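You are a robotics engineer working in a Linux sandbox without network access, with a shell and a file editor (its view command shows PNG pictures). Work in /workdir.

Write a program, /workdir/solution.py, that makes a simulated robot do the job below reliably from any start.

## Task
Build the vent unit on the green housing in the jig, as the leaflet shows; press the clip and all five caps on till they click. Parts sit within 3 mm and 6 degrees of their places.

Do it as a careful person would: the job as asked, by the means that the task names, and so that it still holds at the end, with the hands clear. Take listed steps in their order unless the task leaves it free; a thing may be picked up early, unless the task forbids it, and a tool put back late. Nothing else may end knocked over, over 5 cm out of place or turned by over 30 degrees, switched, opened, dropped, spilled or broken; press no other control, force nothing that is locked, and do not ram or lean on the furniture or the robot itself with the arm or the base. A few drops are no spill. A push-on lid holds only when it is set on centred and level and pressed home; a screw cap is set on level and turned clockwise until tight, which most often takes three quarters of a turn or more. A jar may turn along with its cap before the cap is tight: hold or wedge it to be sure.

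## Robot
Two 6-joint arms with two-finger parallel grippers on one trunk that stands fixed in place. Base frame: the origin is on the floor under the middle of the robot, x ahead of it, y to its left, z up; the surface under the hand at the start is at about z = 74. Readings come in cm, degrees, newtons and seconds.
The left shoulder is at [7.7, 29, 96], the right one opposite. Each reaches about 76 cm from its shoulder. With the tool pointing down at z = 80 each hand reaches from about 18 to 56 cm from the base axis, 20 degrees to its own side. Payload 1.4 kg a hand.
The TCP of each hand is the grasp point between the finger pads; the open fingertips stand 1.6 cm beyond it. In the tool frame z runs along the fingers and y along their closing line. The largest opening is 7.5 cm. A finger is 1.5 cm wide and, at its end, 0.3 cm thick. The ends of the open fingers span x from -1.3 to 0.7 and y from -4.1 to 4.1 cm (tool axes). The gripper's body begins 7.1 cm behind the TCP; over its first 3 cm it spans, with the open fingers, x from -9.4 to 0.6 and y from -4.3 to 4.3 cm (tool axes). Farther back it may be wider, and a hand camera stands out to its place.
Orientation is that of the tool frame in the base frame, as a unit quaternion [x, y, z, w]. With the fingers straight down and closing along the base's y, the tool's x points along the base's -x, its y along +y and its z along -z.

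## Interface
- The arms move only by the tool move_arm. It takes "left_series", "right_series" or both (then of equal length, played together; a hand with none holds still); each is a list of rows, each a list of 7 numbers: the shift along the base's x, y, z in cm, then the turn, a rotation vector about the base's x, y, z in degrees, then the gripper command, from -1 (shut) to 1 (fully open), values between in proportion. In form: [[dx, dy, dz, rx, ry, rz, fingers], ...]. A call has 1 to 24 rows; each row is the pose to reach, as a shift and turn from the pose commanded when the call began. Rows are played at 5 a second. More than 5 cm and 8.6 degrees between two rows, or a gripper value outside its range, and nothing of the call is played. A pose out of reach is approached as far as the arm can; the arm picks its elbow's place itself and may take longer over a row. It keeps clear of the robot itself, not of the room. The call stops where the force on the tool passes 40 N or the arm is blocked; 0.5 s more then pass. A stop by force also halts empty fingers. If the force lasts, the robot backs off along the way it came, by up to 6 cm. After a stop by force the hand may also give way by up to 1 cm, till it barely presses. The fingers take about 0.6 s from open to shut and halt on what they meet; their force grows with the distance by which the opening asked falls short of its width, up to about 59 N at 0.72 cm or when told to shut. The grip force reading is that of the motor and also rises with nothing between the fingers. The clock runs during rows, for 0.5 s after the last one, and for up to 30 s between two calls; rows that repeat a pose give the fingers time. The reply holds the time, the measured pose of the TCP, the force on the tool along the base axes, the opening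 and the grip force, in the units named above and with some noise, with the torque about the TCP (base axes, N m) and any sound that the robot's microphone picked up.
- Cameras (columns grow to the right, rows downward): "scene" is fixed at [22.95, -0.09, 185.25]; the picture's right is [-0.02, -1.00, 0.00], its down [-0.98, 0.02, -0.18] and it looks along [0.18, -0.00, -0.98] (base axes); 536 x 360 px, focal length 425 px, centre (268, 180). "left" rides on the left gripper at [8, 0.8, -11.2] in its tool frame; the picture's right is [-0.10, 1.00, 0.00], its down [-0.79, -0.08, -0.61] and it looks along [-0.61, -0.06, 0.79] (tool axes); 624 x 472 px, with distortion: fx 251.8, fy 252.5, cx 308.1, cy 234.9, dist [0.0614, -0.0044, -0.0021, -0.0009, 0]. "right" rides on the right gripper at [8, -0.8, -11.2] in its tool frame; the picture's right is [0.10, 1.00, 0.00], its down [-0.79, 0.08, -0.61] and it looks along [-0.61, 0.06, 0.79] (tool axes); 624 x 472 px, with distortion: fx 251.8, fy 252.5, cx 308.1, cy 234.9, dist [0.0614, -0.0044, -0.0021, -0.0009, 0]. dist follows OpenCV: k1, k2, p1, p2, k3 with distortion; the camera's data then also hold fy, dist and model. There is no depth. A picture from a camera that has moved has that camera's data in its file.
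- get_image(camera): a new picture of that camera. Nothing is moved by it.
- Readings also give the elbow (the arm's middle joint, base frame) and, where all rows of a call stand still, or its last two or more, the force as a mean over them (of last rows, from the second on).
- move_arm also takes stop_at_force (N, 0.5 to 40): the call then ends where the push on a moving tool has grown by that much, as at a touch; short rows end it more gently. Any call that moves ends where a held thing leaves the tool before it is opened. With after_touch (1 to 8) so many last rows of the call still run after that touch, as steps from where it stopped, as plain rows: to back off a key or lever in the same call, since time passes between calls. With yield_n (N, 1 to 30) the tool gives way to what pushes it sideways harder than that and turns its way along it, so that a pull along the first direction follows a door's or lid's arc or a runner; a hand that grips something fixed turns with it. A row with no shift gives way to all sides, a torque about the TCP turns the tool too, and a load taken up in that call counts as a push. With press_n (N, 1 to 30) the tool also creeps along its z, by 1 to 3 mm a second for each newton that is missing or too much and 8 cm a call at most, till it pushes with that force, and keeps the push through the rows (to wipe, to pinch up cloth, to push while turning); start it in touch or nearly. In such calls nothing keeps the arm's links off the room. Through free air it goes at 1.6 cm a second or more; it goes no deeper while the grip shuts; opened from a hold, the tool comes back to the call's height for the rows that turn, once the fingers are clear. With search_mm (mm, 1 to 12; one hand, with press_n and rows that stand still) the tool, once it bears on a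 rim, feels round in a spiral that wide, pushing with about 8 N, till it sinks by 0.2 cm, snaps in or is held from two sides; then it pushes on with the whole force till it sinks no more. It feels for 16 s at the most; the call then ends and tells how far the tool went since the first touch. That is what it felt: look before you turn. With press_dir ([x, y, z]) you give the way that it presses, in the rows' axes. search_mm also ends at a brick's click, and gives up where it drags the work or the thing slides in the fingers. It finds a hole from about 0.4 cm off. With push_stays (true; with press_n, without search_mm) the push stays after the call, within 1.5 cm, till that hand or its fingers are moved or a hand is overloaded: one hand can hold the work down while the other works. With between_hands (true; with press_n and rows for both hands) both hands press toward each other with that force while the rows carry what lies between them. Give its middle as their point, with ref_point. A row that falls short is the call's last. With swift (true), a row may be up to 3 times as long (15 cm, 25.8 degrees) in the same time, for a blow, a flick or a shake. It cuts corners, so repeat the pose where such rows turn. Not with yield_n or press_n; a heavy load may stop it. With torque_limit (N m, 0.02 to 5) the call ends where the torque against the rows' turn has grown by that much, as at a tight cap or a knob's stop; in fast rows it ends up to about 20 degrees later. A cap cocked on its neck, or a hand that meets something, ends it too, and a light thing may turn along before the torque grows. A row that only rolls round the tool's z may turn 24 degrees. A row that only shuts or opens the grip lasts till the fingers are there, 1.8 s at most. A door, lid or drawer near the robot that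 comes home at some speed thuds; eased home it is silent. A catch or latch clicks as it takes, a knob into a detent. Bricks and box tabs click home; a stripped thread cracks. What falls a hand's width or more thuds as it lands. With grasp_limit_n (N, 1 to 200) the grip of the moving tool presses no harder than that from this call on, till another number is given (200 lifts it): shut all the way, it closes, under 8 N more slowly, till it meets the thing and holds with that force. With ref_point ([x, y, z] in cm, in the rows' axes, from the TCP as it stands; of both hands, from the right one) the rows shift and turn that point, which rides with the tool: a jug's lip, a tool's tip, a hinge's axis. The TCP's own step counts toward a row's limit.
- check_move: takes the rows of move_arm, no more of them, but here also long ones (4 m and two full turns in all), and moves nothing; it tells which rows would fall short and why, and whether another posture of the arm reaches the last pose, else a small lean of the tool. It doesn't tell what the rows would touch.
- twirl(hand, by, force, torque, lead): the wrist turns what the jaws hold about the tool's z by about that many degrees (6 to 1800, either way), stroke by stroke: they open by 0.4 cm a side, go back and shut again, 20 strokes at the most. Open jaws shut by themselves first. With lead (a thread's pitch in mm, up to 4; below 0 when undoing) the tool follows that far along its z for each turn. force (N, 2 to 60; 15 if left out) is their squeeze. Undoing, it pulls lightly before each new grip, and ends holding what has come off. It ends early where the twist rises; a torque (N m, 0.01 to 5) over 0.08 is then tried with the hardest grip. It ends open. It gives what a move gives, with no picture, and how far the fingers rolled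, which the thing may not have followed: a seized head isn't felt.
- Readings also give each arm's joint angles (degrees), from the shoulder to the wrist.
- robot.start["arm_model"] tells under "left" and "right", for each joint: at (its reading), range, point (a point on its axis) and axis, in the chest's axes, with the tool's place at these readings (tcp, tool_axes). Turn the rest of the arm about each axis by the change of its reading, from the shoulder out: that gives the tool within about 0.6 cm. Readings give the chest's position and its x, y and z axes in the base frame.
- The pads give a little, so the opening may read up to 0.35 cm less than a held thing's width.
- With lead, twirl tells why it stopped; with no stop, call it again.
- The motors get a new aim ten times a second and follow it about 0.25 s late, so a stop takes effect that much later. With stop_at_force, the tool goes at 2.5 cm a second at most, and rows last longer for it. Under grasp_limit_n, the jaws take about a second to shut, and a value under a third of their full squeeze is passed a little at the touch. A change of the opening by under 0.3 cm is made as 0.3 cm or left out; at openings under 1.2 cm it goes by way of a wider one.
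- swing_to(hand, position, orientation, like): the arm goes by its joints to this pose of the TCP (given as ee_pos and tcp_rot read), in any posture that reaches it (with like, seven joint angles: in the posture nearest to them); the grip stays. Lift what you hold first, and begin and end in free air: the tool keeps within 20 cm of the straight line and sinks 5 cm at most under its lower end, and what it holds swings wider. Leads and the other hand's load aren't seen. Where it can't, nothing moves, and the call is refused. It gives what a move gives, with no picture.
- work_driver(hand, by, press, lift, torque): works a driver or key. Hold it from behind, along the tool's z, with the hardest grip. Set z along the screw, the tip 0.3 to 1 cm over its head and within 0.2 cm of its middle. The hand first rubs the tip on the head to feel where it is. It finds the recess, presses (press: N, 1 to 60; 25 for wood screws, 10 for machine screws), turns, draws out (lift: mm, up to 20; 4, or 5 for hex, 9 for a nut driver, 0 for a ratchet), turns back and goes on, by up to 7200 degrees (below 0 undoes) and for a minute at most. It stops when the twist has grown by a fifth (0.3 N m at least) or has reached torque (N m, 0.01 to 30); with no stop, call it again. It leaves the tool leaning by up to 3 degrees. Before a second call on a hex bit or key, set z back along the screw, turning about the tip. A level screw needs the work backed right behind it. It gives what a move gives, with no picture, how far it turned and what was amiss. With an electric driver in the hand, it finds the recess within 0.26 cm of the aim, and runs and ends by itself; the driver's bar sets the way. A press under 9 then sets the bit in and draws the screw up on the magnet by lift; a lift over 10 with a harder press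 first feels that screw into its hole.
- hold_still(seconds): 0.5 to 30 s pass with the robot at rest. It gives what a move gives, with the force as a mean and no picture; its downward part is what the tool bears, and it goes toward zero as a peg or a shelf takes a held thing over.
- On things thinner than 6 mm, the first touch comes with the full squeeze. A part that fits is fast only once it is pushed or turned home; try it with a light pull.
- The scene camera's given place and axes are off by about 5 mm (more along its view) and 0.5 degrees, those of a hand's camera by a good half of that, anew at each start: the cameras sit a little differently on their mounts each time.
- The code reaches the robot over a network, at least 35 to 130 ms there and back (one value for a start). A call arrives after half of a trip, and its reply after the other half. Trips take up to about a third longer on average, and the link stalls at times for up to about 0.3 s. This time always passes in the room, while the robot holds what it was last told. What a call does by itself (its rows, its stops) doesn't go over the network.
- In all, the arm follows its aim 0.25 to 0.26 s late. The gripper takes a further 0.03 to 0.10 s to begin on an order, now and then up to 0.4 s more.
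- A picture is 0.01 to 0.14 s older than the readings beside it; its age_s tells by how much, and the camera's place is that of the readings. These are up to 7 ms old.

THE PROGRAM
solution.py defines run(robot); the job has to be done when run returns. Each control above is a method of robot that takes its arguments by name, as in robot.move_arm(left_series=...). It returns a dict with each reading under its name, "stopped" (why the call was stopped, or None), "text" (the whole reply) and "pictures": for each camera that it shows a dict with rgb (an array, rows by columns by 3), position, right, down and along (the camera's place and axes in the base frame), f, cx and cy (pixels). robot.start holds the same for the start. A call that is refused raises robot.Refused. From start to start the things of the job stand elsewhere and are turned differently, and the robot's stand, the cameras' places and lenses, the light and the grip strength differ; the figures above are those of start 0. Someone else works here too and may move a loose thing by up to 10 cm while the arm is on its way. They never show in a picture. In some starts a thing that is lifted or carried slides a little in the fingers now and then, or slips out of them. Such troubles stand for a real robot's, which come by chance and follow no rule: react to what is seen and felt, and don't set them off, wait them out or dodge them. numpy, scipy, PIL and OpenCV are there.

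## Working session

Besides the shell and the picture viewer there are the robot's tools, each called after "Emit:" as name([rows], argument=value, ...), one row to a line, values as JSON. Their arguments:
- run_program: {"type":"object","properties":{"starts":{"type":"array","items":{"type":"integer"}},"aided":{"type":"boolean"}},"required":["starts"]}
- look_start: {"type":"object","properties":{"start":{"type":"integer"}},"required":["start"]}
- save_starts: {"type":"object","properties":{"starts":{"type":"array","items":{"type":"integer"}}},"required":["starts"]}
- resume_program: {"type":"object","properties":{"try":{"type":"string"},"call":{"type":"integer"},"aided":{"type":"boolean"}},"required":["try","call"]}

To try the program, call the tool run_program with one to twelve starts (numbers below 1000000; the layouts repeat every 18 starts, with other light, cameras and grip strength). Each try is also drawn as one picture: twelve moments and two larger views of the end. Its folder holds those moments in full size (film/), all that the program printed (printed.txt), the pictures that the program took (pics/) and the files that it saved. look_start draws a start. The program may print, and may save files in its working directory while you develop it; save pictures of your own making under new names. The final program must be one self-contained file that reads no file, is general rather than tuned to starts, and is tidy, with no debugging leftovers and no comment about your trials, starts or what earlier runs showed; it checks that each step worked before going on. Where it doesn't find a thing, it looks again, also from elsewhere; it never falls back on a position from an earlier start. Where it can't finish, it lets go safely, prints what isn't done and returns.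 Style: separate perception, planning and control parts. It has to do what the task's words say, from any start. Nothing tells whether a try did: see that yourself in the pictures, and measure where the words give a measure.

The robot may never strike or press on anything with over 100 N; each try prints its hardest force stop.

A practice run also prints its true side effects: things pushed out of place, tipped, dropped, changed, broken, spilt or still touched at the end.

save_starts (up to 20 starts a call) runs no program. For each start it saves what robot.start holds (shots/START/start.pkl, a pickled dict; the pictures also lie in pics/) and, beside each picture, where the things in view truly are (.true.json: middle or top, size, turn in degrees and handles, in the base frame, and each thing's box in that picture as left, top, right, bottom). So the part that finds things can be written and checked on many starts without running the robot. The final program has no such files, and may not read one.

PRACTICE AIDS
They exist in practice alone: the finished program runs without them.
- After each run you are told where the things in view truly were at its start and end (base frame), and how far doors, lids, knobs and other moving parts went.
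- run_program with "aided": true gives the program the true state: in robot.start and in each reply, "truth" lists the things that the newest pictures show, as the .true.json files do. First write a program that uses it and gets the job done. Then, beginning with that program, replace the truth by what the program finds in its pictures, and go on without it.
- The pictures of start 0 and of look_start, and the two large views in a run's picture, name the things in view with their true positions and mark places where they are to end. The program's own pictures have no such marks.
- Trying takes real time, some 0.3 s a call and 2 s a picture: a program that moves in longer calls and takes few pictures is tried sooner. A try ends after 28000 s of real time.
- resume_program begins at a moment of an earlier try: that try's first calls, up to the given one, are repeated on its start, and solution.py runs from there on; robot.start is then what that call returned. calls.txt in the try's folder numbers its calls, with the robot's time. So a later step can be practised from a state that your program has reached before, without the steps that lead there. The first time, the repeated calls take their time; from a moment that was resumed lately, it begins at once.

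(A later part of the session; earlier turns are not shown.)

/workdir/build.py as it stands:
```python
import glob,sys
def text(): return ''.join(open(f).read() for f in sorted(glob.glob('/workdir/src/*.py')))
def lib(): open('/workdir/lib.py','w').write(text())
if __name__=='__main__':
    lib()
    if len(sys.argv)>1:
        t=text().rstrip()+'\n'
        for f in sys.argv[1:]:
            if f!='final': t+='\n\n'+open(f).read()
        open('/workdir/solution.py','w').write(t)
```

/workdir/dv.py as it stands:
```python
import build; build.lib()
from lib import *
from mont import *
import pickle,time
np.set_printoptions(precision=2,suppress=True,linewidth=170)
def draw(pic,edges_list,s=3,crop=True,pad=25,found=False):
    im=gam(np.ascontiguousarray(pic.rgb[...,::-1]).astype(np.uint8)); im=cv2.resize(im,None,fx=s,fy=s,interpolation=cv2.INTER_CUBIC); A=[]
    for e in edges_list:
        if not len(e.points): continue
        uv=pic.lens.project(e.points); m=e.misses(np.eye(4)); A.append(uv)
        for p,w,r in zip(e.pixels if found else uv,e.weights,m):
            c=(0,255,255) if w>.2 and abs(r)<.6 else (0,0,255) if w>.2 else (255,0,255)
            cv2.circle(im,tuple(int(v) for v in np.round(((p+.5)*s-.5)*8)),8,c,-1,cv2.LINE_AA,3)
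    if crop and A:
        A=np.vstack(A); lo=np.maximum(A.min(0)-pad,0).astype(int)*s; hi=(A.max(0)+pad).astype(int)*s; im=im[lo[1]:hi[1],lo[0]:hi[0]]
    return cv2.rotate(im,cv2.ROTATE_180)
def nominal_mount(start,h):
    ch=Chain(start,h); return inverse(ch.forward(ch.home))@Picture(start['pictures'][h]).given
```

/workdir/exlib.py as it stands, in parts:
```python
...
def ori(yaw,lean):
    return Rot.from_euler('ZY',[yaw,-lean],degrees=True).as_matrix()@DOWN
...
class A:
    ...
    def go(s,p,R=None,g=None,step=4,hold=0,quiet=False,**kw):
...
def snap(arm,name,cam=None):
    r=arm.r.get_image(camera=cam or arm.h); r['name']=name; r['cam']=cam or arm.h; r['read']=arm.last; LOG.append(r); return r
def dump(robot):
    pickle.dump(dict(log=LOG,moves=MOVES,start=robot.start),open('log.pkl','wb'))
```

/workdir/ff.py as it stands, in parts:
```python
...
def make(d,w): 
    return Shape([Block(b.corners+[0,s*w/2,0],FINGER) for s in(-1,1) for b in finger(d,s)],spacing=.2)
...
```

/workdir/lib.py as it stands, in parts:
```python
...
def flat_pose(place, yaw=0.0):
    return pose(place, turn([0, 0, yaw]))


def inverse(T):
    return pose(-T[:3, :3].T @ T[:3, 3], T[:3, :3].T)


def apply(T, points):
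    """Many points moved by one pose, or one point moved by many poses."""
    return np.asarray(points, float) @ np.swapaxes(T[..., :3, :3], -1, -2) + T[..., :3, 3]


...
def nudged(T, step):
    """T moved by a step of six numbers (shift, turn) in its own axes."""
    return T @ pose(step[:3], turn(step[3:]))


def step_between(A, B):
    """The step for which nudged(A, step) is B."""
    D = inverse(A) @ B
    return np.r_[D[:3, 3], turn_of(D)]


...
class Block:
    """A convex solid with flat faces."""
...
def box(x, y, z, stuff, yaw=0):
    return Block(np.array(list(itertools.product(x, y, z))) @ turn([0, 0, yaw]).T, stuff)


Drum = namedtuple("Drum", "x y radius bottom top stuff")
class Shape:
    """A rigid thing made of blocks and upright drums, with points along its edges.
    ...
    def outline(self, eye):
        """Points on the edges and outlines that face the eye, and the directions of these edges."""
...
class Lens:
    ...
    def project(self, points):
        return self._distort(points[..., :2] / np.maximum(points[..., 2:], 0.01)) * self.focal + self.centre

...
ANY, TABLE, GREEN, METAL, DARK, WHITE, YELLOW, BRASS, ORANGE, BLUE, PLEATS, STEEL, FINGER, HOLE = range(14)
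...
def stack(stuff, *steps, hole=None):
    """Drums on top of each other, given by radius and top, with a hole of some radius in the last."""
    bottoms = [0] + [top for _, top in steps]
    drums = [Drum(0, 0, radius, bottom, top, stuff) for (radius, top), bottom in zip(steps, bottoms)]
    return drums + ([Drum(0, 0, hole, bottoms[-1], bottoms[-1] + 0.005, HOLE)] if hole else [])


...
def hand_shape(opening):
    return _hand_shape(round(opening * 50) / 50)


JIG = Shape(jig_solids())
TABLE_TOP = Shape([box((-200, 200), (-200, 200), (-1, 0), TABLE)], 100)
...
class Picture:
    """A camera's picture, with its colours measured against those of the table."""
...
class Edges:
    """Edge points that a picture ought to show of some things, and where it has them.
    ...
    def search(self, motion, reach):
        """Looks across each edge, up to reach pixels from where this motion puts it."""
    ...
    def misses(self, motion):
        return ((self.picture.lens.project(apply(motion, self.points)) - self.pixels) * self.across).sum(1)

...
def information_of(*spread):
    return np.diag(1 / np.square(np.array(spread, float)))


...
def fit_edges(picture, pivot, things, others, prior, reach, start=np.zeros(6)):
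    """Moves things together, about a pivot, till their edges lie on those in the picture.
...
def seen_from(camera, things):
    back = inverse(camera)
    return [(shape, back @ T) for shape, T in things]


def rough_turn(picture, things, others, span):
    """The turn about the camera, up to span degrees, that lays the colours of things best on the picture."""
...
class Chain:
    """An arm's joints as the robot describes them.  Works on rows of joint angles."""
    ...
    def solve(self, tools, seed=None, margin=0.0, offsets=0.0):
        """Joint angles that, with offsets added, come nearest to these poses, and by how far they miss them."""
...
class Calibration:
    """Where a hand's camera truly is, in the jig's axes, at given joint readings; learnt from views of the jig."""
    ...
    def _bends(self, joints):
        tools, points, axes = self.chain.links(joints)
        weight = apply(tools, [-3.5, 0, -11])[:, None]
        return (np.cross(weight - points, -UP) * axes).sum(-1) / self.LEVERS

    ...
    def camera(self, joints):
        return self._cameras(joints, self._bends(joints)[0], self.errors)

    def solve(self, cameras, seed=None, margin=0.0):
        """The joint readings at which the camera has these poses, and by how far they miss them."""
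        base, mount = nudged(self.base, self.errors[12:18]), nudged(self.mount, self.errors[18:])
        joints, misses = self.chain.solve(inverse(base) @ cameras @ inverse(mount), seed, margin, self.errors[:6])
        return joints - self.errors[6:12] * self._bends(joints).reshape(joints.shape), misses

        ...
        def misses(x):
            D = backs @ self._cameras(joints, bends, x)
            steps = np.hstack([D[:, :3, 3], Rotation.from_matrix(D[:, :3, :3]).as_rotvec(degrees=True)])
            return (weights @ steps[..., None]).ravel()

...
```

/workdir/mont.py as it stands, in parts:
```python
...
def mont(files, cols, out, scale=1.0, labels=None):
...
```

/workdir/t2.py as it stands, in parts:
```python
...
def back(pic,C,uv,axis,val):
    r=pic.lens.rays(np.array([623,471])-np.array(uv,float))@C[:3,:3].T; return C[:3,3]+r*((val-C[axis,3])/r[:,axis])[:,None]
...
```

View /workdir/v/a.png

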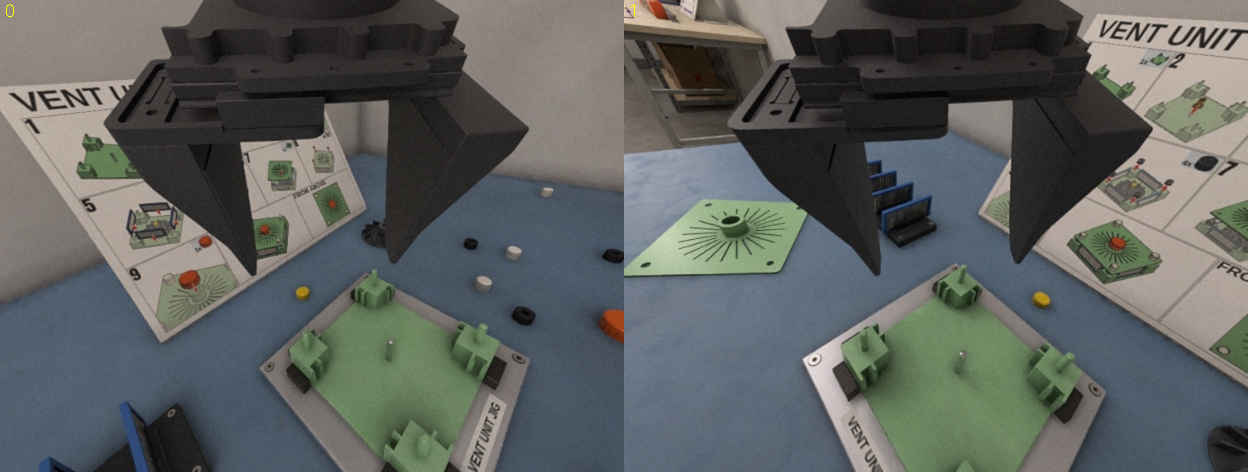

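```bash
cd /workdir && cat > t5.py <<'E'
from dv import *
C=pickle.load(open('cal.pkl','rb'))
run='004_start0';L=pickle.load(open(f'runs/{run}/log.pkl','rb'))
h='left'
ch=Chain(L['start'],h); e,b,M=C[run,h]; cal=Calibration(ch,b,M); cal.errors=e
for k,l in enumerate(L['log']):
    if l['cam']!=h: continue
    pic=Picture(l['pictures'][h]); q=ch.solve(pic.given@inverse(M))[0]; cam=cal.camera(q)
    things=seen_from(cam,[(JIG,np.eye(4))]); hand=[(hand_shape(7.5),inverse(M))]
    st=rough_turn(pic,things,hand,10)
    f=fit_edges(pic,np.eye(4),things,hand+seen_from(cam,[(TABLE_TOP,np.eye(4))]),information_of(1.5,1.5,1.5,4,4,4),11,st)
    new=cam@inverse(f.pose); print(k,'%.2f'%f.support,q.round(0),'dq',cal.solve(new,q)[0]-q,'bend',cal._bends(q)[0][3:],'tcp',(new@inverse(M)-cam@inverse(M))[:3,3])
E
python3 t5.py
```

```text
0 0.94 [ 15.  41.  73.  62.  63. -80.] dq [ 0.12  0.02 -0.26  0.27  0.06  0.02] bend [0.06 0.12 0.  ] tcp [-0.02 -0.08  0.09]
1 0.96 [ 32.  47.  55.  76.  86. -56.] dq [-0.03  0.1  -0.28  0.18 -0.07  0.01] bend [ 0.01 -0.02  0.  ] tcp [ 0.02 -0.02  0.05]
2 0.98 [ 26.  48.  54.  65.  67. -57.] dq [ 0.07 -0.01 -0.01  0.06  0.06  0.04] bend [ 0.17  0.1  -0.  ] tcp [-0.04 -0.03  0.  ]
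3 0.94 [ 21.  56.  49.  57.  62. -55.] dq [ 0.11 -0.66  1.18 -0.44  0.13  0.01] bend [ 0.23  0.13 -0.  ] tcp [-0.22  0.    0.  ]
4 0.96 [ 27.  48.  58.  57.  71. -46.] dq [-0.07 -0.1   0.05  0.01  0.13  0.04] bend [ 0.21  0.08 -0.  ] tcp [0.04 0.09 0.06]
5 0.97 [ 31.  52.  48.  74.  85. -39.] dq [-0.1  -0.21  0.59 -0.41 -0.06 -0.  ] bend [ 0.05 -0.   -0.  ] tcp [ 0.01  0.08 -0.09]
6 0.98 [ 33.  51.  48.  80.  88. -35.] dq [-0.11 -0.54  1.18 -0.88 -0.06  0.02] bend [-0.03 -0.02 -0.  ] tcp [ 0.01  0.08 -0.09]
7 0.97 [ 34.  45.  58.  58.  80. -29.] dq [-0.11  0.22 -0.29  0.15  0.16 -0.  ] bend [ 0.22  0.04 -0.  ] tcp [ 0.12  0.1  -0.05]
8 0.91 [ 16.  41.  70.  48.  72. -38.] dq [ 0.03  0.11 -0.22  0.06  0.09  0.11] bend [ 0.27  0.07 -0.  ] tcp [ 0.06 -0.02  0.01]
9 0.88 [ 35.  32.  77.  55.  86. -12.] dq [-0.19  0.21 -0.34  0.15 -0.1  -0.12] bend [ 0.18  0.01 -0.  ] tcp [0.14 0.06 0.  ]
10 0.97 [ 27.  38.  74.  48.  85. -13.] dq [-0.01  0.05 -0.06 -0.09 -0.14 -0.07] bend [0.25 0.02 0.  ] tcp [ 0.05 -0.05  0.  ]
11 0.22 [ 20.  58.  36.  78.  86. -21.] dq [  0.22   3.22 -12.15   3.96  -0.     0.17] bend [ 0.06  0.   -0.  ] tcp [ 1.7  -0.87  2.79]
12 0.93 [ 19.  47.  54.  68.  87. -15.] dq [ 0.15 -0.75  1.56 -1.03 -0.12  0.07] bend [ 0.11  0.01 -0.  ] tcp [-0.17 -0.12 -0.09]
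13 0.96 [32. 43. 61. 48. 98. 16.] dq [ 0.2  -0.15  0.27 -0.16  0.18  0.06] bend [ 0.35 -0.03 -0.  ] tcp [-0.1  -0.11  0.  ]
14 0.96 [22. 27. 99. 30. 95. 10.] dq [ 0.1  -0.03 -0.12  0.12 -0.12  0.04] bend [ 0.3  -0.02  0.  ] tcp [-0.02 -0.12  0.07]
15 0.96 [ 41.  51.  42.  62. 104.  29.] dq [ 0.02 -0.07  0.28 -0.28  0.2   0.07] bend [ 0.32 -0.06 -0.  ] tcp [ 0.04  0.01 -0.05]
16 0.92 [ 44.  40.  74.  47. 116.  48.] dq [-0.   -0.15  0.61 -0.18  0.23 -0.16] bend [ 0.24 -0.12  0.01] tcp [-0.1   0.21 -0.17]
17 0.94 [ 36.  41.  70.  57. 105.  48.] dq [ 0.1  -0.04  0.    0.04  0.07 -0.02] bend [ 0.15 -0.05  0.  ] tcp [-0.04 -0.05  0.03]
18 0.96 [ 33.  32.  76.  54. 108.  44.] dq [ 0.08  0.14 -0.32  0.11 -0.17 -0.07] bend [ 0.23 -0.07 -0.  ] tcp [ 0.01 -0.15  0.04]
19 0.94 [ 38.  16. 101.  47. 115.  54.] dq [-0.13 -0.08  0.1  -0.05 -0.11 -0.07] bend [ 0.22 -0.11  0.  ] tcp [ 0.01  0.07 -0.  ]
20 0.88 [ 40.  34.  83.  56. 122.  78.] dq [-0.07 -0.02  0.01  0.06  0.07  0.05] bend [ 0.09 -0.15  0.  ] tcp [0.03 0.08 0.02]
21 0.68 [24. 53. 48. 76. 98. 76.] dq [ 0.04  0.79 -3.06  1.08  0.07  0.17] bend [ 0.03  0.   -0.  ] tcp [ 0.6  -0.29  0.76]
```

```bash
cd /workdir && python3 -c "
from dv import *
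L=pickle.load(open('runs/004_start0/log.pkl','rb'))
for k in(10,11,12,20,21):
    l=L['log'][k]; p=l['pictures']['left']; print(k,l['read']['t'],l['read']['left_ee_pos'],l['read']['left_joint angles'],l['read']['left_contact_force'],l['read']['stopped'],p['position'],p['along'],p['age_s'])
    print([x for x in l['read'] if 'left' in x and len(x)>20], l['text'][:200])
"
```

```text
10 20.8 [48.23, 7.69, 88.96] [27.4, 38.5, 0.0, 73.6, 47.5, 85.2, -13.4] [0.5, -0.1, -0.2] None [40.15 15.9  96.62] [ 0.6  -0.61 -0.52] 0.04
["left joints allow a turn about the tool's z of"] taken
11 22.2 [51.51, 13.52, 90.12] [20.4, 57.7, 0.0, 35.9, 78.4, 86.2, -20.5] [4.1, -1.2, 1.1] None [44.91 20.58 99.81] [ 0.5  -0.53 -0.69] 0.054
["left joints allow a turn about the tool's z of"] taken
12 23.5 [50.5, 14.58, 90.48] [19.3, 47.5, 0.0, 53.8, 67.6, 86.8, -14.6] [-4.4, 1.4, -1.6] None [42.68 21.   99.85] [ 0.59 -0.48 -0.65] 0.035
["left joints allow a turn about the tool's z of"] taken
20 36.2 [42.36, 6.4, 88.38] [40.0, 33.8, 0.0, 83.4, 56.2, 122.3, 77.7] [-0.8, 1.3, -0.6] None [32.03 -1.13 93.46] [ 0.76  0.55 -0.33] 0.037
["left joints allow a turn about the tool's z of"] taken
21 37.8 [49.34, 8.6, 88.43] [24.1, 52.9, 0.0, 48.6, 75.9, 98.3, 75.7] [-3.5, 1.7, -0.4] None [42.78  1.61 98.4 ] [ 0.5   0.52 -0.69] 0.052
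["left joints allow a turn about the tool's z of"] taken
```

```bash
cd /workdir && cat > t5.py <<'E'
from dv import *
C=pickle.load(open('cal.pkl','rb'))
run='004_start0';L=pickle.load(open(f'runs/{run}/log.pkl','rb'))
h='left'
ch=Chain(L['start'],h); e,b,M=C[run,h]; cal=Calibration(ch,b,M); cal.errors=e; ims=[]
for k in(11,21):
    l=L['log'][k]
    pic=Picture(l['pictures'][h]); q=ch.solve(pic.given@inverse(M))[0]; cam=cam0=cal.camera(q)
    for it in range(3):
        things=seen_from(cam,[(JIG,np.eye(4))]); hand=[(hand_shape(7.5),inverse(M))]
        st=rough_turn(pic,things,hand,15)
        f=fit_edges(pic,np.eye(4),things,hand+seen_from(cam,[(TABLE_TOP,np.eye(4))]),information_of(5,5,5,9,9,9),16,st)
        cam=new=cam@inverse(f.pose); print(k,'%.2f'%f.support,q.round(0),'dq',cal.solve(new,q)[0]-q,'tcp',(new@inverse(M)-cam0@inverse(M))[:3,3])
    ims.append(draw(pic,[f.edges],2))
mont(ims,2,'v/a.png')
for k,(h,p,R,r) in enumerate(L['moves'][:26]): print(k,h,r['t'],p,r[h+'_ee_pos'],r[h+'_joint angles'])
E
python3 t5.py
```

```text
11 0.22 [ 20.  58.  36.  78.  86. -21.] dq [  0.24   3.45 -12.62   4.22   0.03   0.17] tcp [ 1.7  -0.88  2.8 ]
11 0.95 [ 20.  58.  36.  78.  86. -21.] dq [ 0.16  2.01 -9.62  2.49 -0.12  0.19] tcp [ 1.68 -0.85  2.74]
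11 0.95 [ 20.  58.  36.  78.  86. -21.] dq [ 0.16  2.01 -9.62  2.49 -0.12  0.19] tcp [ 1.68 -0.85  2.74]
21 0.68 [24. 53. 48. 76. 98. 76.] dq [ 0.04  0.8  -3.08  1.09  0.07  0.17] tcp [ 0.6  -0.29  0.76]
21 0.95 [24. 53. 48. 76. 98. 76.] dq [ 0.07  0.29 -2.14  0.48  0.13  0.19] tcp [ 0.56 -0.29  0.77]
21 0.95 [24. 53. 48. 76. 98. 76.] dq [ 0.07  0.28 -2.13  0.47  0.13  0.19] tcp [ 0.56 -0.29  0.77]
0 right 1.8 [ 30. -40.  98.] [29.9, -40.03, 97.82] [-19.3, 6.1, 0.0, 98.6, 75.3, 90.4, -19.3]
1 left 5.9 [48.92 14.53 87.19] [48.86, 14.5, 87.33] [15.4, 41.2, 0.0, 72.5, 61.6, 63.3, -79.8]
2 left 7.5 [45.7   7.87 90.69] [45.57, 7.91, 90.84] [32.3, 46.8, 0.0, 54.4, 75.8, 85.9, -56.1]
3 left 9.1 [50.03  5.56 90.9 ] [49.76, 5.68, 90.79] [25.6, 47.7, 0.0, 53.6, 65.3, 67.2, -57.1]
4 left 10.5 [55.19  6.29 86.85] [54.7, 6.45, 87.01] [20.8, 55.7, 0.0, 49.1, 57.4, 61.5, -55.1]
5 left 11.7 [50.33  4.8  89.1 ] [50.29, 4.68, 88.72] [27.0, 48.1, 0.0, 57.8, 57.2, 71.1, -45.8]
6 left 13.1 [47.05  6.75 89.77] [47.08, 6.87, 89.92] [30.8, 51.8, 0.0, 47.3, 74.5, 84.8, -38.5]
7 left 14.3 [44.32  7.13 91.35] [44.29, 7.17, 90.74] [33.4, 50.8, 0.0, 47.9, 80.0, 88.2, -34.8]
8 left 15.8 [46.69  1.14 90.59] [46.82, 1.36, 90.39] [34.0, 45.5, 0.0, 58.1, 58.4, 79.6, -28.6]
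9 left 17.6 [53.19 13.76 89.54] [53.05, 13.8, 89.35] [16.1, 40.6, 0.0, 70.0, 48.2, 72.2, -37.5]
10 left 19.4 [41.41  4.87 92.11] [41.35, 4.76, 91.84] [35.3, 31.7, 0.0, 77.3, 55.1, 86.2, -12.2]
11 left 20.8 [48.27  7.65 88.74] [48.23, 7.69, 88.96] [27.4, 38.5, 0.0, 73.6, 47.5, 85.2, -13.4]
12 left 22.2 [51.88 13.45 90.68] [51.51, 13.52, 90.12] [20.4, 57.7, 0.0, 35.9, 78.4, 86.2, -20.5]
13 left 23.5 [50.73 14.61 90.73] [50.5, 14.58, 90.48] [19.3, 47.5, 0.0, 53.8, 67.6, 86.8, -14.6]
14 left 25.4 [51.29  2.61 91.23] [51.29, 2.93, 91.4] [32.2, 43.5, 0.0, 61.5, 47.5, 98.4, 15.8]
15 left 27.2 [46.51 14.48 86.26] [46.53, 14.44, 86.17] [21.9, 27.5, 0.0, 98.6, 29.8, 94.8, 9.7]
16 left 29.4 [48.06 -3.76 92.71] [48.28, -3.87, 93.79] [40.7, 51.3, 0.0, 41.8, 61.8, 104.1, 29.4]
17 left 30.8 [44.57 -1.53 89.93] [44.02, -0.9, 88.65] [44.2, 39.5, 0.0, 74.1, 46.9, 116.0, 48.2]
18 left 32.2 [44.43  3.39 88.52] [44.37, 3.4, 88.64] [36.0, 40.5, 0.0, 70.2, 56.5, 104.6, 47.8]
19 left 33.4 [45.31  7.14 92.76] [45.38, 6.87, 92.73] [33.3, 31.7, 0.0, 76.1, 53.8, 108.2, 43.8]
20 left 34.8 [38.39  9.46 92.31] [38.49, 9.49, 92.27] [37.8, 15.6, 0.0, 100.7, 46.7, 114.5, 53.6]
21 left 36.2 [42.4   6.19 88.33] [42.36, 6.4, 88.38] [40.0, 33.8, 0.0, 83.4, 56.2, 122.3, 77.7]
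22 left 37.8 [49.24  8.65 87.76] [49.34, 8.6, 88.43] [24.1, 52.9, 0.0, 48.6, 75.9, 98.3, 75.7]
23 left 40.8 [49.8  8.3 86. ] [49.72, 8.43, 85.81] [26.3, 38.8, 0.0, 81.3, 35.3, 90.0, 0.0]
24 left 44.1 [49.95  8.3  86.  ] [49.78, 8.51, 85.77] [26.2, 38.9, 0.0, 81.2, 35.4, 90.1, -0.1]
25 left 44.9 [50.1  8.3 86. ] [49.98, 8.45, 85.95] [26.1, 39.0, 0.0, 80.7, 35.4, 90.0, -0.1]
```

```bash
cd /workdir && python3 - <<'E'
import pickle,numpy as np
L=pickle.load(open('runs/004_start0/log.pkl','rb'))
M=L['moves']
s=open('exlib.py').read()+f'''
def run(robot):
    L=A(robot,'left');R=A(robot,'right')
    R.go([30,-40,98],ori(0,0),quiet=True)
    P={[(M[k][1].tolist(),M[k][2].tolist()) for k in(11,12,21,22)]}
    for a,b,step in((0,1,4),(2,3,4),(0,1,.5)):
        L.go(P[a][0],np.array(P[a][1]),hold=1,quiet=True); snap(L,'a')
        L.go(P[b][0],np.array(P[b][1]),hold=1,step=step,quiet=True); snap(L,'b'); snap(L,'b')
        L.last=robot.hold_still(seconds=2); snap(L,'b2')
    dump(robot)
'''
open('solution.py','w').write(s)
E
cat > t6.py <<'E'
from dv import *
import sys
C=pickle.load(open('cal.pkl','rb'))
L=pickle.load(open(f'runs/{sys.argv[1]}/log.pkl','rb'))
h='left'
ch=Chain(L['start'],h); e,b,M=C['004_start0',h]; cal=Calibration(ch,b,M); cal.errors=e; ims=[]
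for l in L['log']:
    pic=Picture(l['pictures'][h]); q=ch.solve(pic.given@inverse(M))[0]; cam=cam0=cal.camera(q)
    for it in range(2):
        things=seen_from(cam,[(JIG,np.eye(4))]); hand=[(hand_shape(7.5),inverse(M))]
        st=rough_turn(pic,things,hand,12)
        f=fit_edges(pic,np.eye(4),things,hand+seen_from(cam,[(TABLE_TOP,np.eye(4))]),information_of(5,5,5,9,9,9),16,st)
        cam=new=cam@inverse(f.pose)
    print(l['name'],l['read']['t'],'%.2f'%f.support,q.round(1),'dq',cal.solve(new,q)[0]-q,'tcp',(new@inverse(M)-cam0@inverse(M))[:3,3],l['pictures'][h]['age_s'])
E
```

```text
(no output)
```

Emit:
run_program(starts=[0], aided=true)

```text
start 0: the program ran to its end; ended at 26 s after 22 calls; force stops 0; side effects: none; picture: runs/008_start0/film.png
truly, at the start (base frame, cm): brass bush middle [35.5, 9.0, 75.2], turned 87.0 degrees; fan wheel middle [65.0, -15.2, 75.1], turned 89.0 degrees; pleated filter middle [60.8, 38.0, 76.9], turned 0.0 degrees; rubber damper middle [52.8, -20.4, 74.6], turned -59.0 degrees; pleated filter middle [60.8, 33.5, 76.9], turned 0.0 degrees; rubber damper middle [43.9, -9.7, 74.6], turned -68.0 degrees; pleated filter middle [60.8, 29.0, 76.9], turned 0.0 degrees; rubber damper middle [38.4, -28.3, 74.6], turned -94.0 degrees; pleated filter middle [60.8, 24.5, 76.9], turned 0.0 degrees; rubber damper middle [33.5, -29.6, 74.6], turned 98.0 degrees; slotted vent cover middle [42.5, 35.9, 75.0], turned -126.0 degrees; spindle clip middle [65.6, 4.6, 74.5], turned 120.0 degrees; corner cap middle [36.4, 3.7, 74.7], turned 148.0 degrees; corner cap middle [48.3, -46.4, 74.7], turned 6.0 degrees; corner cap middle [47.6, -21.4, 74.7], turned -20.0 degrees; corner cap middle [48.6, -12.1, 74.7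], turned 91.0 degrees
truly, at the end (base frame, cm): brass bush middle [35.5, 9.0, 75.2], turned 87.0 degrees; fan wheel middle [65.0, -15.2, 75.1], turned 89.0 degrees; pleated filter middle [60.8, 38.0, 76.9], turned 0.0 degrees; rubber damper middle [52.8, -20.4, 74.6], turned -59.0 degrees; pleated filter middle [60.8, 33.5, 76.9], turned 0.0 degrees; rubber damper middle [43.9, -9.7, 74.6], turned -68.0 degrees; pleated filter middle [60.8, 29.0, 76.9], turned 0.0 degrees; rubber damper middle [38.4, -28.3, 74.6], turned -94.0 degrees; pleated filter middle [60.8, 24.5, 76.9], turned 0.0 degrees; rubber damper middle [33.5, -29.6, 74.6], turned 98.0 degrees; slotted vent cover middle [42.5, 35.9, 75.0], turned -126.0 degrees; spindle clip middle [65.6, 4.6, 74.5], turned 120.0 degrees; corner cap middle [36.4, 3.7, 74.7], turned 148.0 degrees; corner cap middle [48.3, -46.4, 74.7], turned 6.0 degrees; corner cap middle [47.6, -21.4, 74.7], turned -20.0 degrees; corner cap middle [48.6, -12.1, 74.7], turned 91.0 degrees
```

```bash
cd /workdir && python3 t6.py 008_start0
```

```text
a 3.9 0.96 [ 27.4  38.4  74.   47.9  85.  -13.4] dq [ 0.03 -0.11  0.18 -0.19 -0.08 -0.07] tcp [-0.01 -0.05  0.02] 0.025
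b 5.1 0.95 [ 20.4  57.6  36.2  78.4  86.2 -20.8] dq [ -0.1    3.06 -11.11   3.46  -0.24   0.17] tcp [ 1.69 -0.63  2.46] 0.029
b 5.1 0.94 [ 20.4  57.8  36.4  78.2  86.3 -20.8] dq [ -0.09   2.77 -10.9    3.17  -0.24   0.18] tcp [ 1.79 -0.67  2.64] 0.023
b2 7.8 0.92 [ 20.3  58.1  36.3  77.9  86.2 -20.8] dq [-0.03 -2.    4.18 -2.23 -0.06  0.09] tcp [-0.31  0.12 -0.17] 0.041
a 11.0 0.89 [ 39.9  33.7  84.1  55.9 122.3  77.8] dq [-0.07 -0.07  0.32 -0.13  0.1   0.01] tcp [-0.03  0.14 -0.08] 0.05
b 12.8 0.94 [24.1 52.8 48.1 75.3 98.5 75.6] dq [ 0.09  0.16 -0.6   0.33  0.09  0.15] tcp [ 0.06 -0.09  0.14] 0.022
b 12.8 0.93 [24.1 52.6 48.6 75.1 98.5 75.7] dq [ 0.08  0.17 -0.8   0.33  0.09  0.12] tcp [ 0.14 -0.11  0.23] 0.049
b2 15.4 0.93 [24.1 52.7 49.9 75.2 98.5 75.6] dq [ 0.07 -0.27  0.46 -0.11  0.15  0.1 ] tcp [-0.1   0.02  0.01] 0.024
a 19.0 0.96 [ 27.2  39.1  73.6  47.3  85.2 -13.4] dq [-0.21  0.05 -0.12 -0.02 -0.09 -0.03] tcp [0.13 0.12 0.03] 0.025
b 22.8 0.96 [ 20.5  55.9  36.8  76.7  86.1 -20.7] dq [ 0.15 -1.63  3.16 -1.91 -0.14  0.13] tcp [-0.2  -0.13 -0.02] 0.036
b 22.8 0.96 [ 20.5  55.9  37.2  76.7  86.  -20.6] dq [ 0.12 -1.72  3.43 -1.99 -0.15  0.08] tcp [-0.24 -0.08 -0.08] 0.03
b2 25.5 0.95 [ 20.5  55.9  37.3  76.7  86.  -20.7] dq [ 0.16 -1.79  3.66 -1.98 -0.11  0.1 ] tcp [-0.32 -0.07 -0.13] 0.024
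```

```bash
cd /workdir && cat > ba.py <<'E'
from dv import *
def bundle(views,make,dim,free,iters=4,spread=(.15,.15,.1,.25,.25,.25),reach=2.5,bias=False):
    """views: dicts with pic, T (pose of the shape in camera axes), others."""
    dim=dict(dim); d0=dict(dim); P=information_of(*spread); bs={v['h']:0. for v in views} if bias else {}
    for v in views: v['x']=np.zeros(6)
    for it in range(iters):
        S=Shape(make(dim),.12); Sd=[Shape(make({**dim,k:dim[k]+1e-3}),.12) for k in free]
        n=len(free)+len(bs); N=np.zeros((n,n)); b=np.zeros(n); back=[]; allr=[]; I=np.eye(4)
        for v in views:
            pic=v['pic']; T=nudged(v['T'],v['x']); e=Edges(pic,[(S,T)],v['others']); e.search(I,reach if it<2 else 1.5); v['e']=e
            if len(e.points)<10: back.append(None); continue
            r=e.misses(I); pr=lambda X:(pic.lens.project(X)*e.across).sum(1); p0=pr(e.points); loc=apply(inverse(T),e.points)
            Jc=np.stack([(pr(apply(nudged(T,1e-3*u),loc))-p0)/1e-3 for u in np.eye(6)],1); Jd=np.zeros((len(r),n)); eye=inverse(T)[:3,3]; n0=len(S.outline(eye)[0])
            for j,s in enumerate(Sd):
                X=s.outline(eye)[0]
                if len(X)==n0: c=(pr(apply(T,X[e.ids]))-p0)/1e-3; Jd[:,j]=np.where(abs(c)<80,c,0)
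            for j,h in enumerate(bs):
                if h==v['h']: Jd[:,len(free)+j]=np.tanh(e.contrast/30); r=r+Jd[:,len(free)+j]*bs[h]
            w=e.weights/(1+(r/.7)**2)**2*3; allr.append(r[e.weights>.25])
            A=Jc.T@(Jc*w[:,None])+P; B=Jc.T@(Jd*w[:,None]); a=Jc.T@(w*r)+P@v['x']; Ai=np.linalg.inv(A)
            N+=Jd.T@(Jd*w[:,None])-B.T@Ai@B; b+=Jd.T@(w*r)-B.T@Ai@a; back.append((Ai,B,a))
        N+=np.eye(n)*20.0; dx=-np.linalg.solve(N,b)
        for v,t in zip(views,back):
            if t: v['x']=v['x']-t[0]@(t[2]+t[1]@dx)
        for k,d in zip(free,dx): dim[k]+=d
        for k,d in zip(bs,dx[len(free):]): bs[k]+=d
    r=np.concatenate(allr); sd=np.sqrt(np.diag(np.linalg.inv(N)))
    print('mad %.3f'%(1.48*np.median(abs(r))),', '.join(f'{k}={dim[k]:.3f}'+(f'(±{s:.2f})' if s>.03 else '') for k,s in zip(free,sd)),bs,'dz',np.array([v['x'][2] for v in views]))
    return dim
def views_of(ks,place,yaw,make,dim,prior=(.6,.6,.15,.2,.2,.01)):
    L=pickle.load(open('runs/005_start1/log.pkl','rb')); C=pickle.load(open('cal.pkl','rb')); out=[]
    for k in ks:
        l=L['log'][k]; h=l['cam']; ch=Chain(L['start'],h); e,b,M=C['004_start1',h]; cal=Calibration(ch,b,M); cal.errors=e
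        pic=Picture(l['pictures'][h]); cam=cal.camera(ch.solve(pic.given@inverse(M))[0])
        others=[(hand_shape(7.5),inverse(M))]+seen_from(cam,[(TABLE_TOP,np.eye(4)),(JIG,np.eye(4))])
        T=inverse(cam)@flat_pose(np.array(place)-[41.8,15.3,0],yaw)
        f=fit_edges(pic,T,[(Shape(make(dim),.15),T)],others,information_of(*prior),11)
        if f.support>.3: out.append(dict(pic=pic,T=f.pose,others=others,h=h))
        print('   ',k,'%.2f'%f.support,step_between(T,f.pose))
    return out
def cover(d):
    a,c=d['half'],d['cut']; pts=[(sx*x,sy*y,z) for sx in(-1,1) for sy in(-1,1) for x,y in((a,a-c),(a-c,a)) for z in(0,d['t'])]
    return [Block(pts,GREEN),Drum(0,0,d['r'],d['t'],d['h'],GREEN),Drum(0,0,d['bore'],d['h'],d['h']+.005,HOLE)]+[Drum(x*d['pin'],y*d['pin'],d['hole'],d['t'],d['t']+.005,HOLE) for x in(-1,1) for y in(-1,1)]
def rack(d):
    s=[box((-d['x'],d['x']),(-d['y'],d['y']),(0,d['top']),DARK)]
    for k in range(4):
        y=(k-1.5)*4.5; s+=[box((-d['l'],d['l']),(y-d['t'],y+d['t']),(d['z0'],d['z1']),BLUE),box((-d['wl'],d['wl']),(y-d['t']-.005,y+d['t']+.005),(d['w0'],d['w1']),PLEATS),box((-d['rl'],d['rl']),(y-d['rw'],y+d['rw']),(d['top'],d['rt']),DARK)]
    return s
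if __name__=='__main__':
  ims=[]
  for name,ks,place,yaw,make,dim,free in(
    ('bush',(0,15,16,17,18,19),[27.5,21.2,0],0,lambda d:stack(BRASS,(d['R'],d['t']),(d['r'],d['h']),hole=d['bore']),dict(R=1,t=.3,r=.6,h=2.5,bore=.33),'t r h bore'),
    ('clip',(15,19,20,21),[22.3,26.1,0],0,lambda d:stack(YELLOW,(d['R'],d['t']),(d['r'],d['h'])),dict(R=.9,t=.82,r=.78,h=.95),'t r h'),
    ('cap',(39,40,41),[47.7,-1.5,0],0,lambda d:stack(WHITE,(d['R'],d['t']),(d['r'],d['h'])),dict(R=.8,t=1.27,r=.68,h=1.4),'t r h'),
    ('dust',(13,14),[56.7,13,0],0,lambda d:stack(ORANGE,(d['R'],d['t']),(d['r'],d['h'])),dict(R=1.7,t=1.37,r=1.58,h=1.5),'t r h'),
    ('damper',(46,47,48,49),[43.4,-23,0],0,lambda d:stack(DARK,(d['R'],d['h']),hole=d['bore']),dict(R=.9,h=1.2,bore=.4),'h bore'),
    ('fan',(42,43,44,45),[60.4,-13.1,0],0,lambda d:stack(DARK,(d['R'],d['t']),(d['r'],d['h']),hole=d['bore'])+[Drum(0,0,3.9,.3,1.1,ANY)],dict(R=4.2,t=.2,r=1.2,h=2.2,bore=.65),'t r h bore'),
    ('cover',(19,22,23,24,25),[33.9,45.2,0],98,cover,dict(half=7,cut=.4,t=.25,r=1.3,h=2.1,bore=.9,pin=5.6,hole=.4),'cut t r h bore pin hole'),
    ('rack',(26,27,28,29,30,31,32),[50.8,41.25,0],0,rack,dict(x=3.5,y=8.8,top=1.2,l=4.2,t=.25,z0=1.2,z1=4.7,wl=3.8,w0=1.6,w1=4.3,rl=2.5,rw=.6,rt=2.),'x y top t z0 z1 wl w0 w1 rl rw rt')):
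    print(name); V=views_of(ks,place,yaw,make,dim,(.6,.6,.15,.2,.2,2 if name in('cover','rack') else .01)); bundle(V,make,dim,free.split(),6,reach=4 if name in('cover','rack') else 2.5)
    for v in V[-3:-1]:
        im=draw(v['pic'],[v['e']],8 if name not in('cover','rack','fan') else 3,pad=8); ims.append(cv2.resize(im,None,fx=500/max(im.shape),fy=500/max(im.shape),interpolation=cv2.INTER_AREA))
  mont(ims,4,'v/a.png')
E
python3 ba.py
```

```text
bush
    0 0.50 [-0.18 -0.   -0.05 -0.   -0.   -0.  ]
    15 0.93 [-0.06 -0.06 -0.   -0.02  0.01  0.  ]
    16 0.99 [-0.03  0.04 -0.05  0.02 -0.01 -0.  ]
    17 1.00 [-0.19  0.04 -0.01 -0.   -0.   -0.  ]
    18 0.83 [-0.15 -0.02 -0.06  0.01  0.    0.  ]
    19 0.93 [ 0.08  0.03 -0.1   0.01 -0.01 -0.  ]
mad 0.337 t=0.259, r=0.585(±0.22), h=2.483, bore=0.323 {} dz [-0.05  0.05  0.08  0.   -0.04 -0.04]
clip
    15 0.62 [-0.06 -0.02  0.    0.   -0.   -0.  ]
    19 0.66 [-0.02  0.07 -0.02 -0.    0.    0.  ]
    20 0.35 [-0.16  0.11 -0.01  0.   -0.    0.  ]
    21 0.58 [-0.04  0.09 -0.04 -0.    0.    0.  ]
mad 0.176 t=0.788(±0.04), r=0.780(±0.22), h=0.950(±0.22) {} dz [ 0.   -0.02 -0.01 -0.02]
cap
    39 0.84 [ 0.02  0.08 -0.07 -0.   -0.01  0.  ]
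    40 0.98 [ 0.12  0.08 -0.06 -0.01 -0.   -0.  ]
    41 0.95 [ 0.06  0.09  0.02 -0.01 -0.01 -0.  ]
mad 0.183 t=1.187, r=0.680(±0.22), h=1.330 {} dz [-0.01  0.04  0.06]
dust
    13 0.46 [-0.26 -0.05 -0.03  0.   -0.   -0.  ]
    14 0.47 [ 0.11 -0.12 -0.1   0.01  0.01  0.  ]
mad 0.137 t=1.155(±0.07), r=1.683, h=1.182(±0.08) {} dz [-0.12  0.1 ]
damper
    46 0.95 [-0.02 -0.18  0.06 -0.01 -0.   -0.  ]
    47 0.85 [ 0.08 -0.06 -0.04 -0.   -0.01 -0.  ]
    48 0.70 [ 0.05 -0.07  0.01  0.    0.   -0.  ]
    49 0.95 [-0.19 -0.02  0.04 -0.   -0.   -0.  ]
mad 0.181 h=1.196, bore=0.442 {} dz [ 0.05 -0.01 -0.01  0.05]
fan
    42 0.91 [ 0.11 -0.1  -0.06 -0.1  -0.02 -0.  ]
    43 0.90 [ 0.1   0.11 -0.04 -0.09  0.03 -0.  ]
    44 0.94 [ 0.09 -0.1  -0.07 -0.08 -0.03  0.  ]
    45 0.94 [-0.01  0.03 -0.08 -0.08 -0.01  0.  ]
mad 0.299 t=0.169(±0.03), r=1.180, h=2.169, bore=0.641 {} dz [0.04 0.04 0.04 0.04]
cover
    19 0.97 [ 0.09  0.02  0.06 -0.19 -0.01  0.8 ]
    22 0.98 [ 0.12  0.07  0.14  0.01 -0.13  0.51]
    23 0.99 [ 0.15  0.08  0.13 -0.07 -0.42  0.56]
    24 1.00 [ 0.06  0.12  0.09  0.04 -0.06  0.08]
    25 0.99 [ 0.01 -0.    0.12 -0.07 -0.12  0.24]
mad 0.078 cut=0.338, t=0.334, r=1.293, h=2.131, bore=0.894, pin=5.595, hole=0.375(±0.22) {} dz [-0.04 -0.08 -0.08 -0.07 -0.08]
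rack
    26 0.76 [ 0.05 -0.01  0.02  0.12  0.14 -0.15]
    27 0.75 [ 0.03  0.03  0.09 -0.02  0.12 -0.13]
    28 0.78 [-0.02  0.14  0.02 -0.02  0.    0.12]
    29 0.73 [ 0.    0.27  0.1   0.11 -0.03  0.06]
    30 0.70 [-0.05 -0.01 -0.05  0.36  0.14 -0.04]
    31 0.57 [ 0.02  0.01  0.09  0.28  0.04 -0.11]
    32 0.84 [-0.15  0.18  0.02  0.16  0.06  0.09]
mad 0.146 x=3.502, y=8.888(±0.03), top=1.056, t=0.251, z0=1.143, z1=4.645, wl=3.695, w0=1.744, w1=4.236, rl=2.497(±0.22), rw=0.683, rt=2.254 {} dz [0.09 0.07 0.08 0.06 0.08 0.06 0.06]
```

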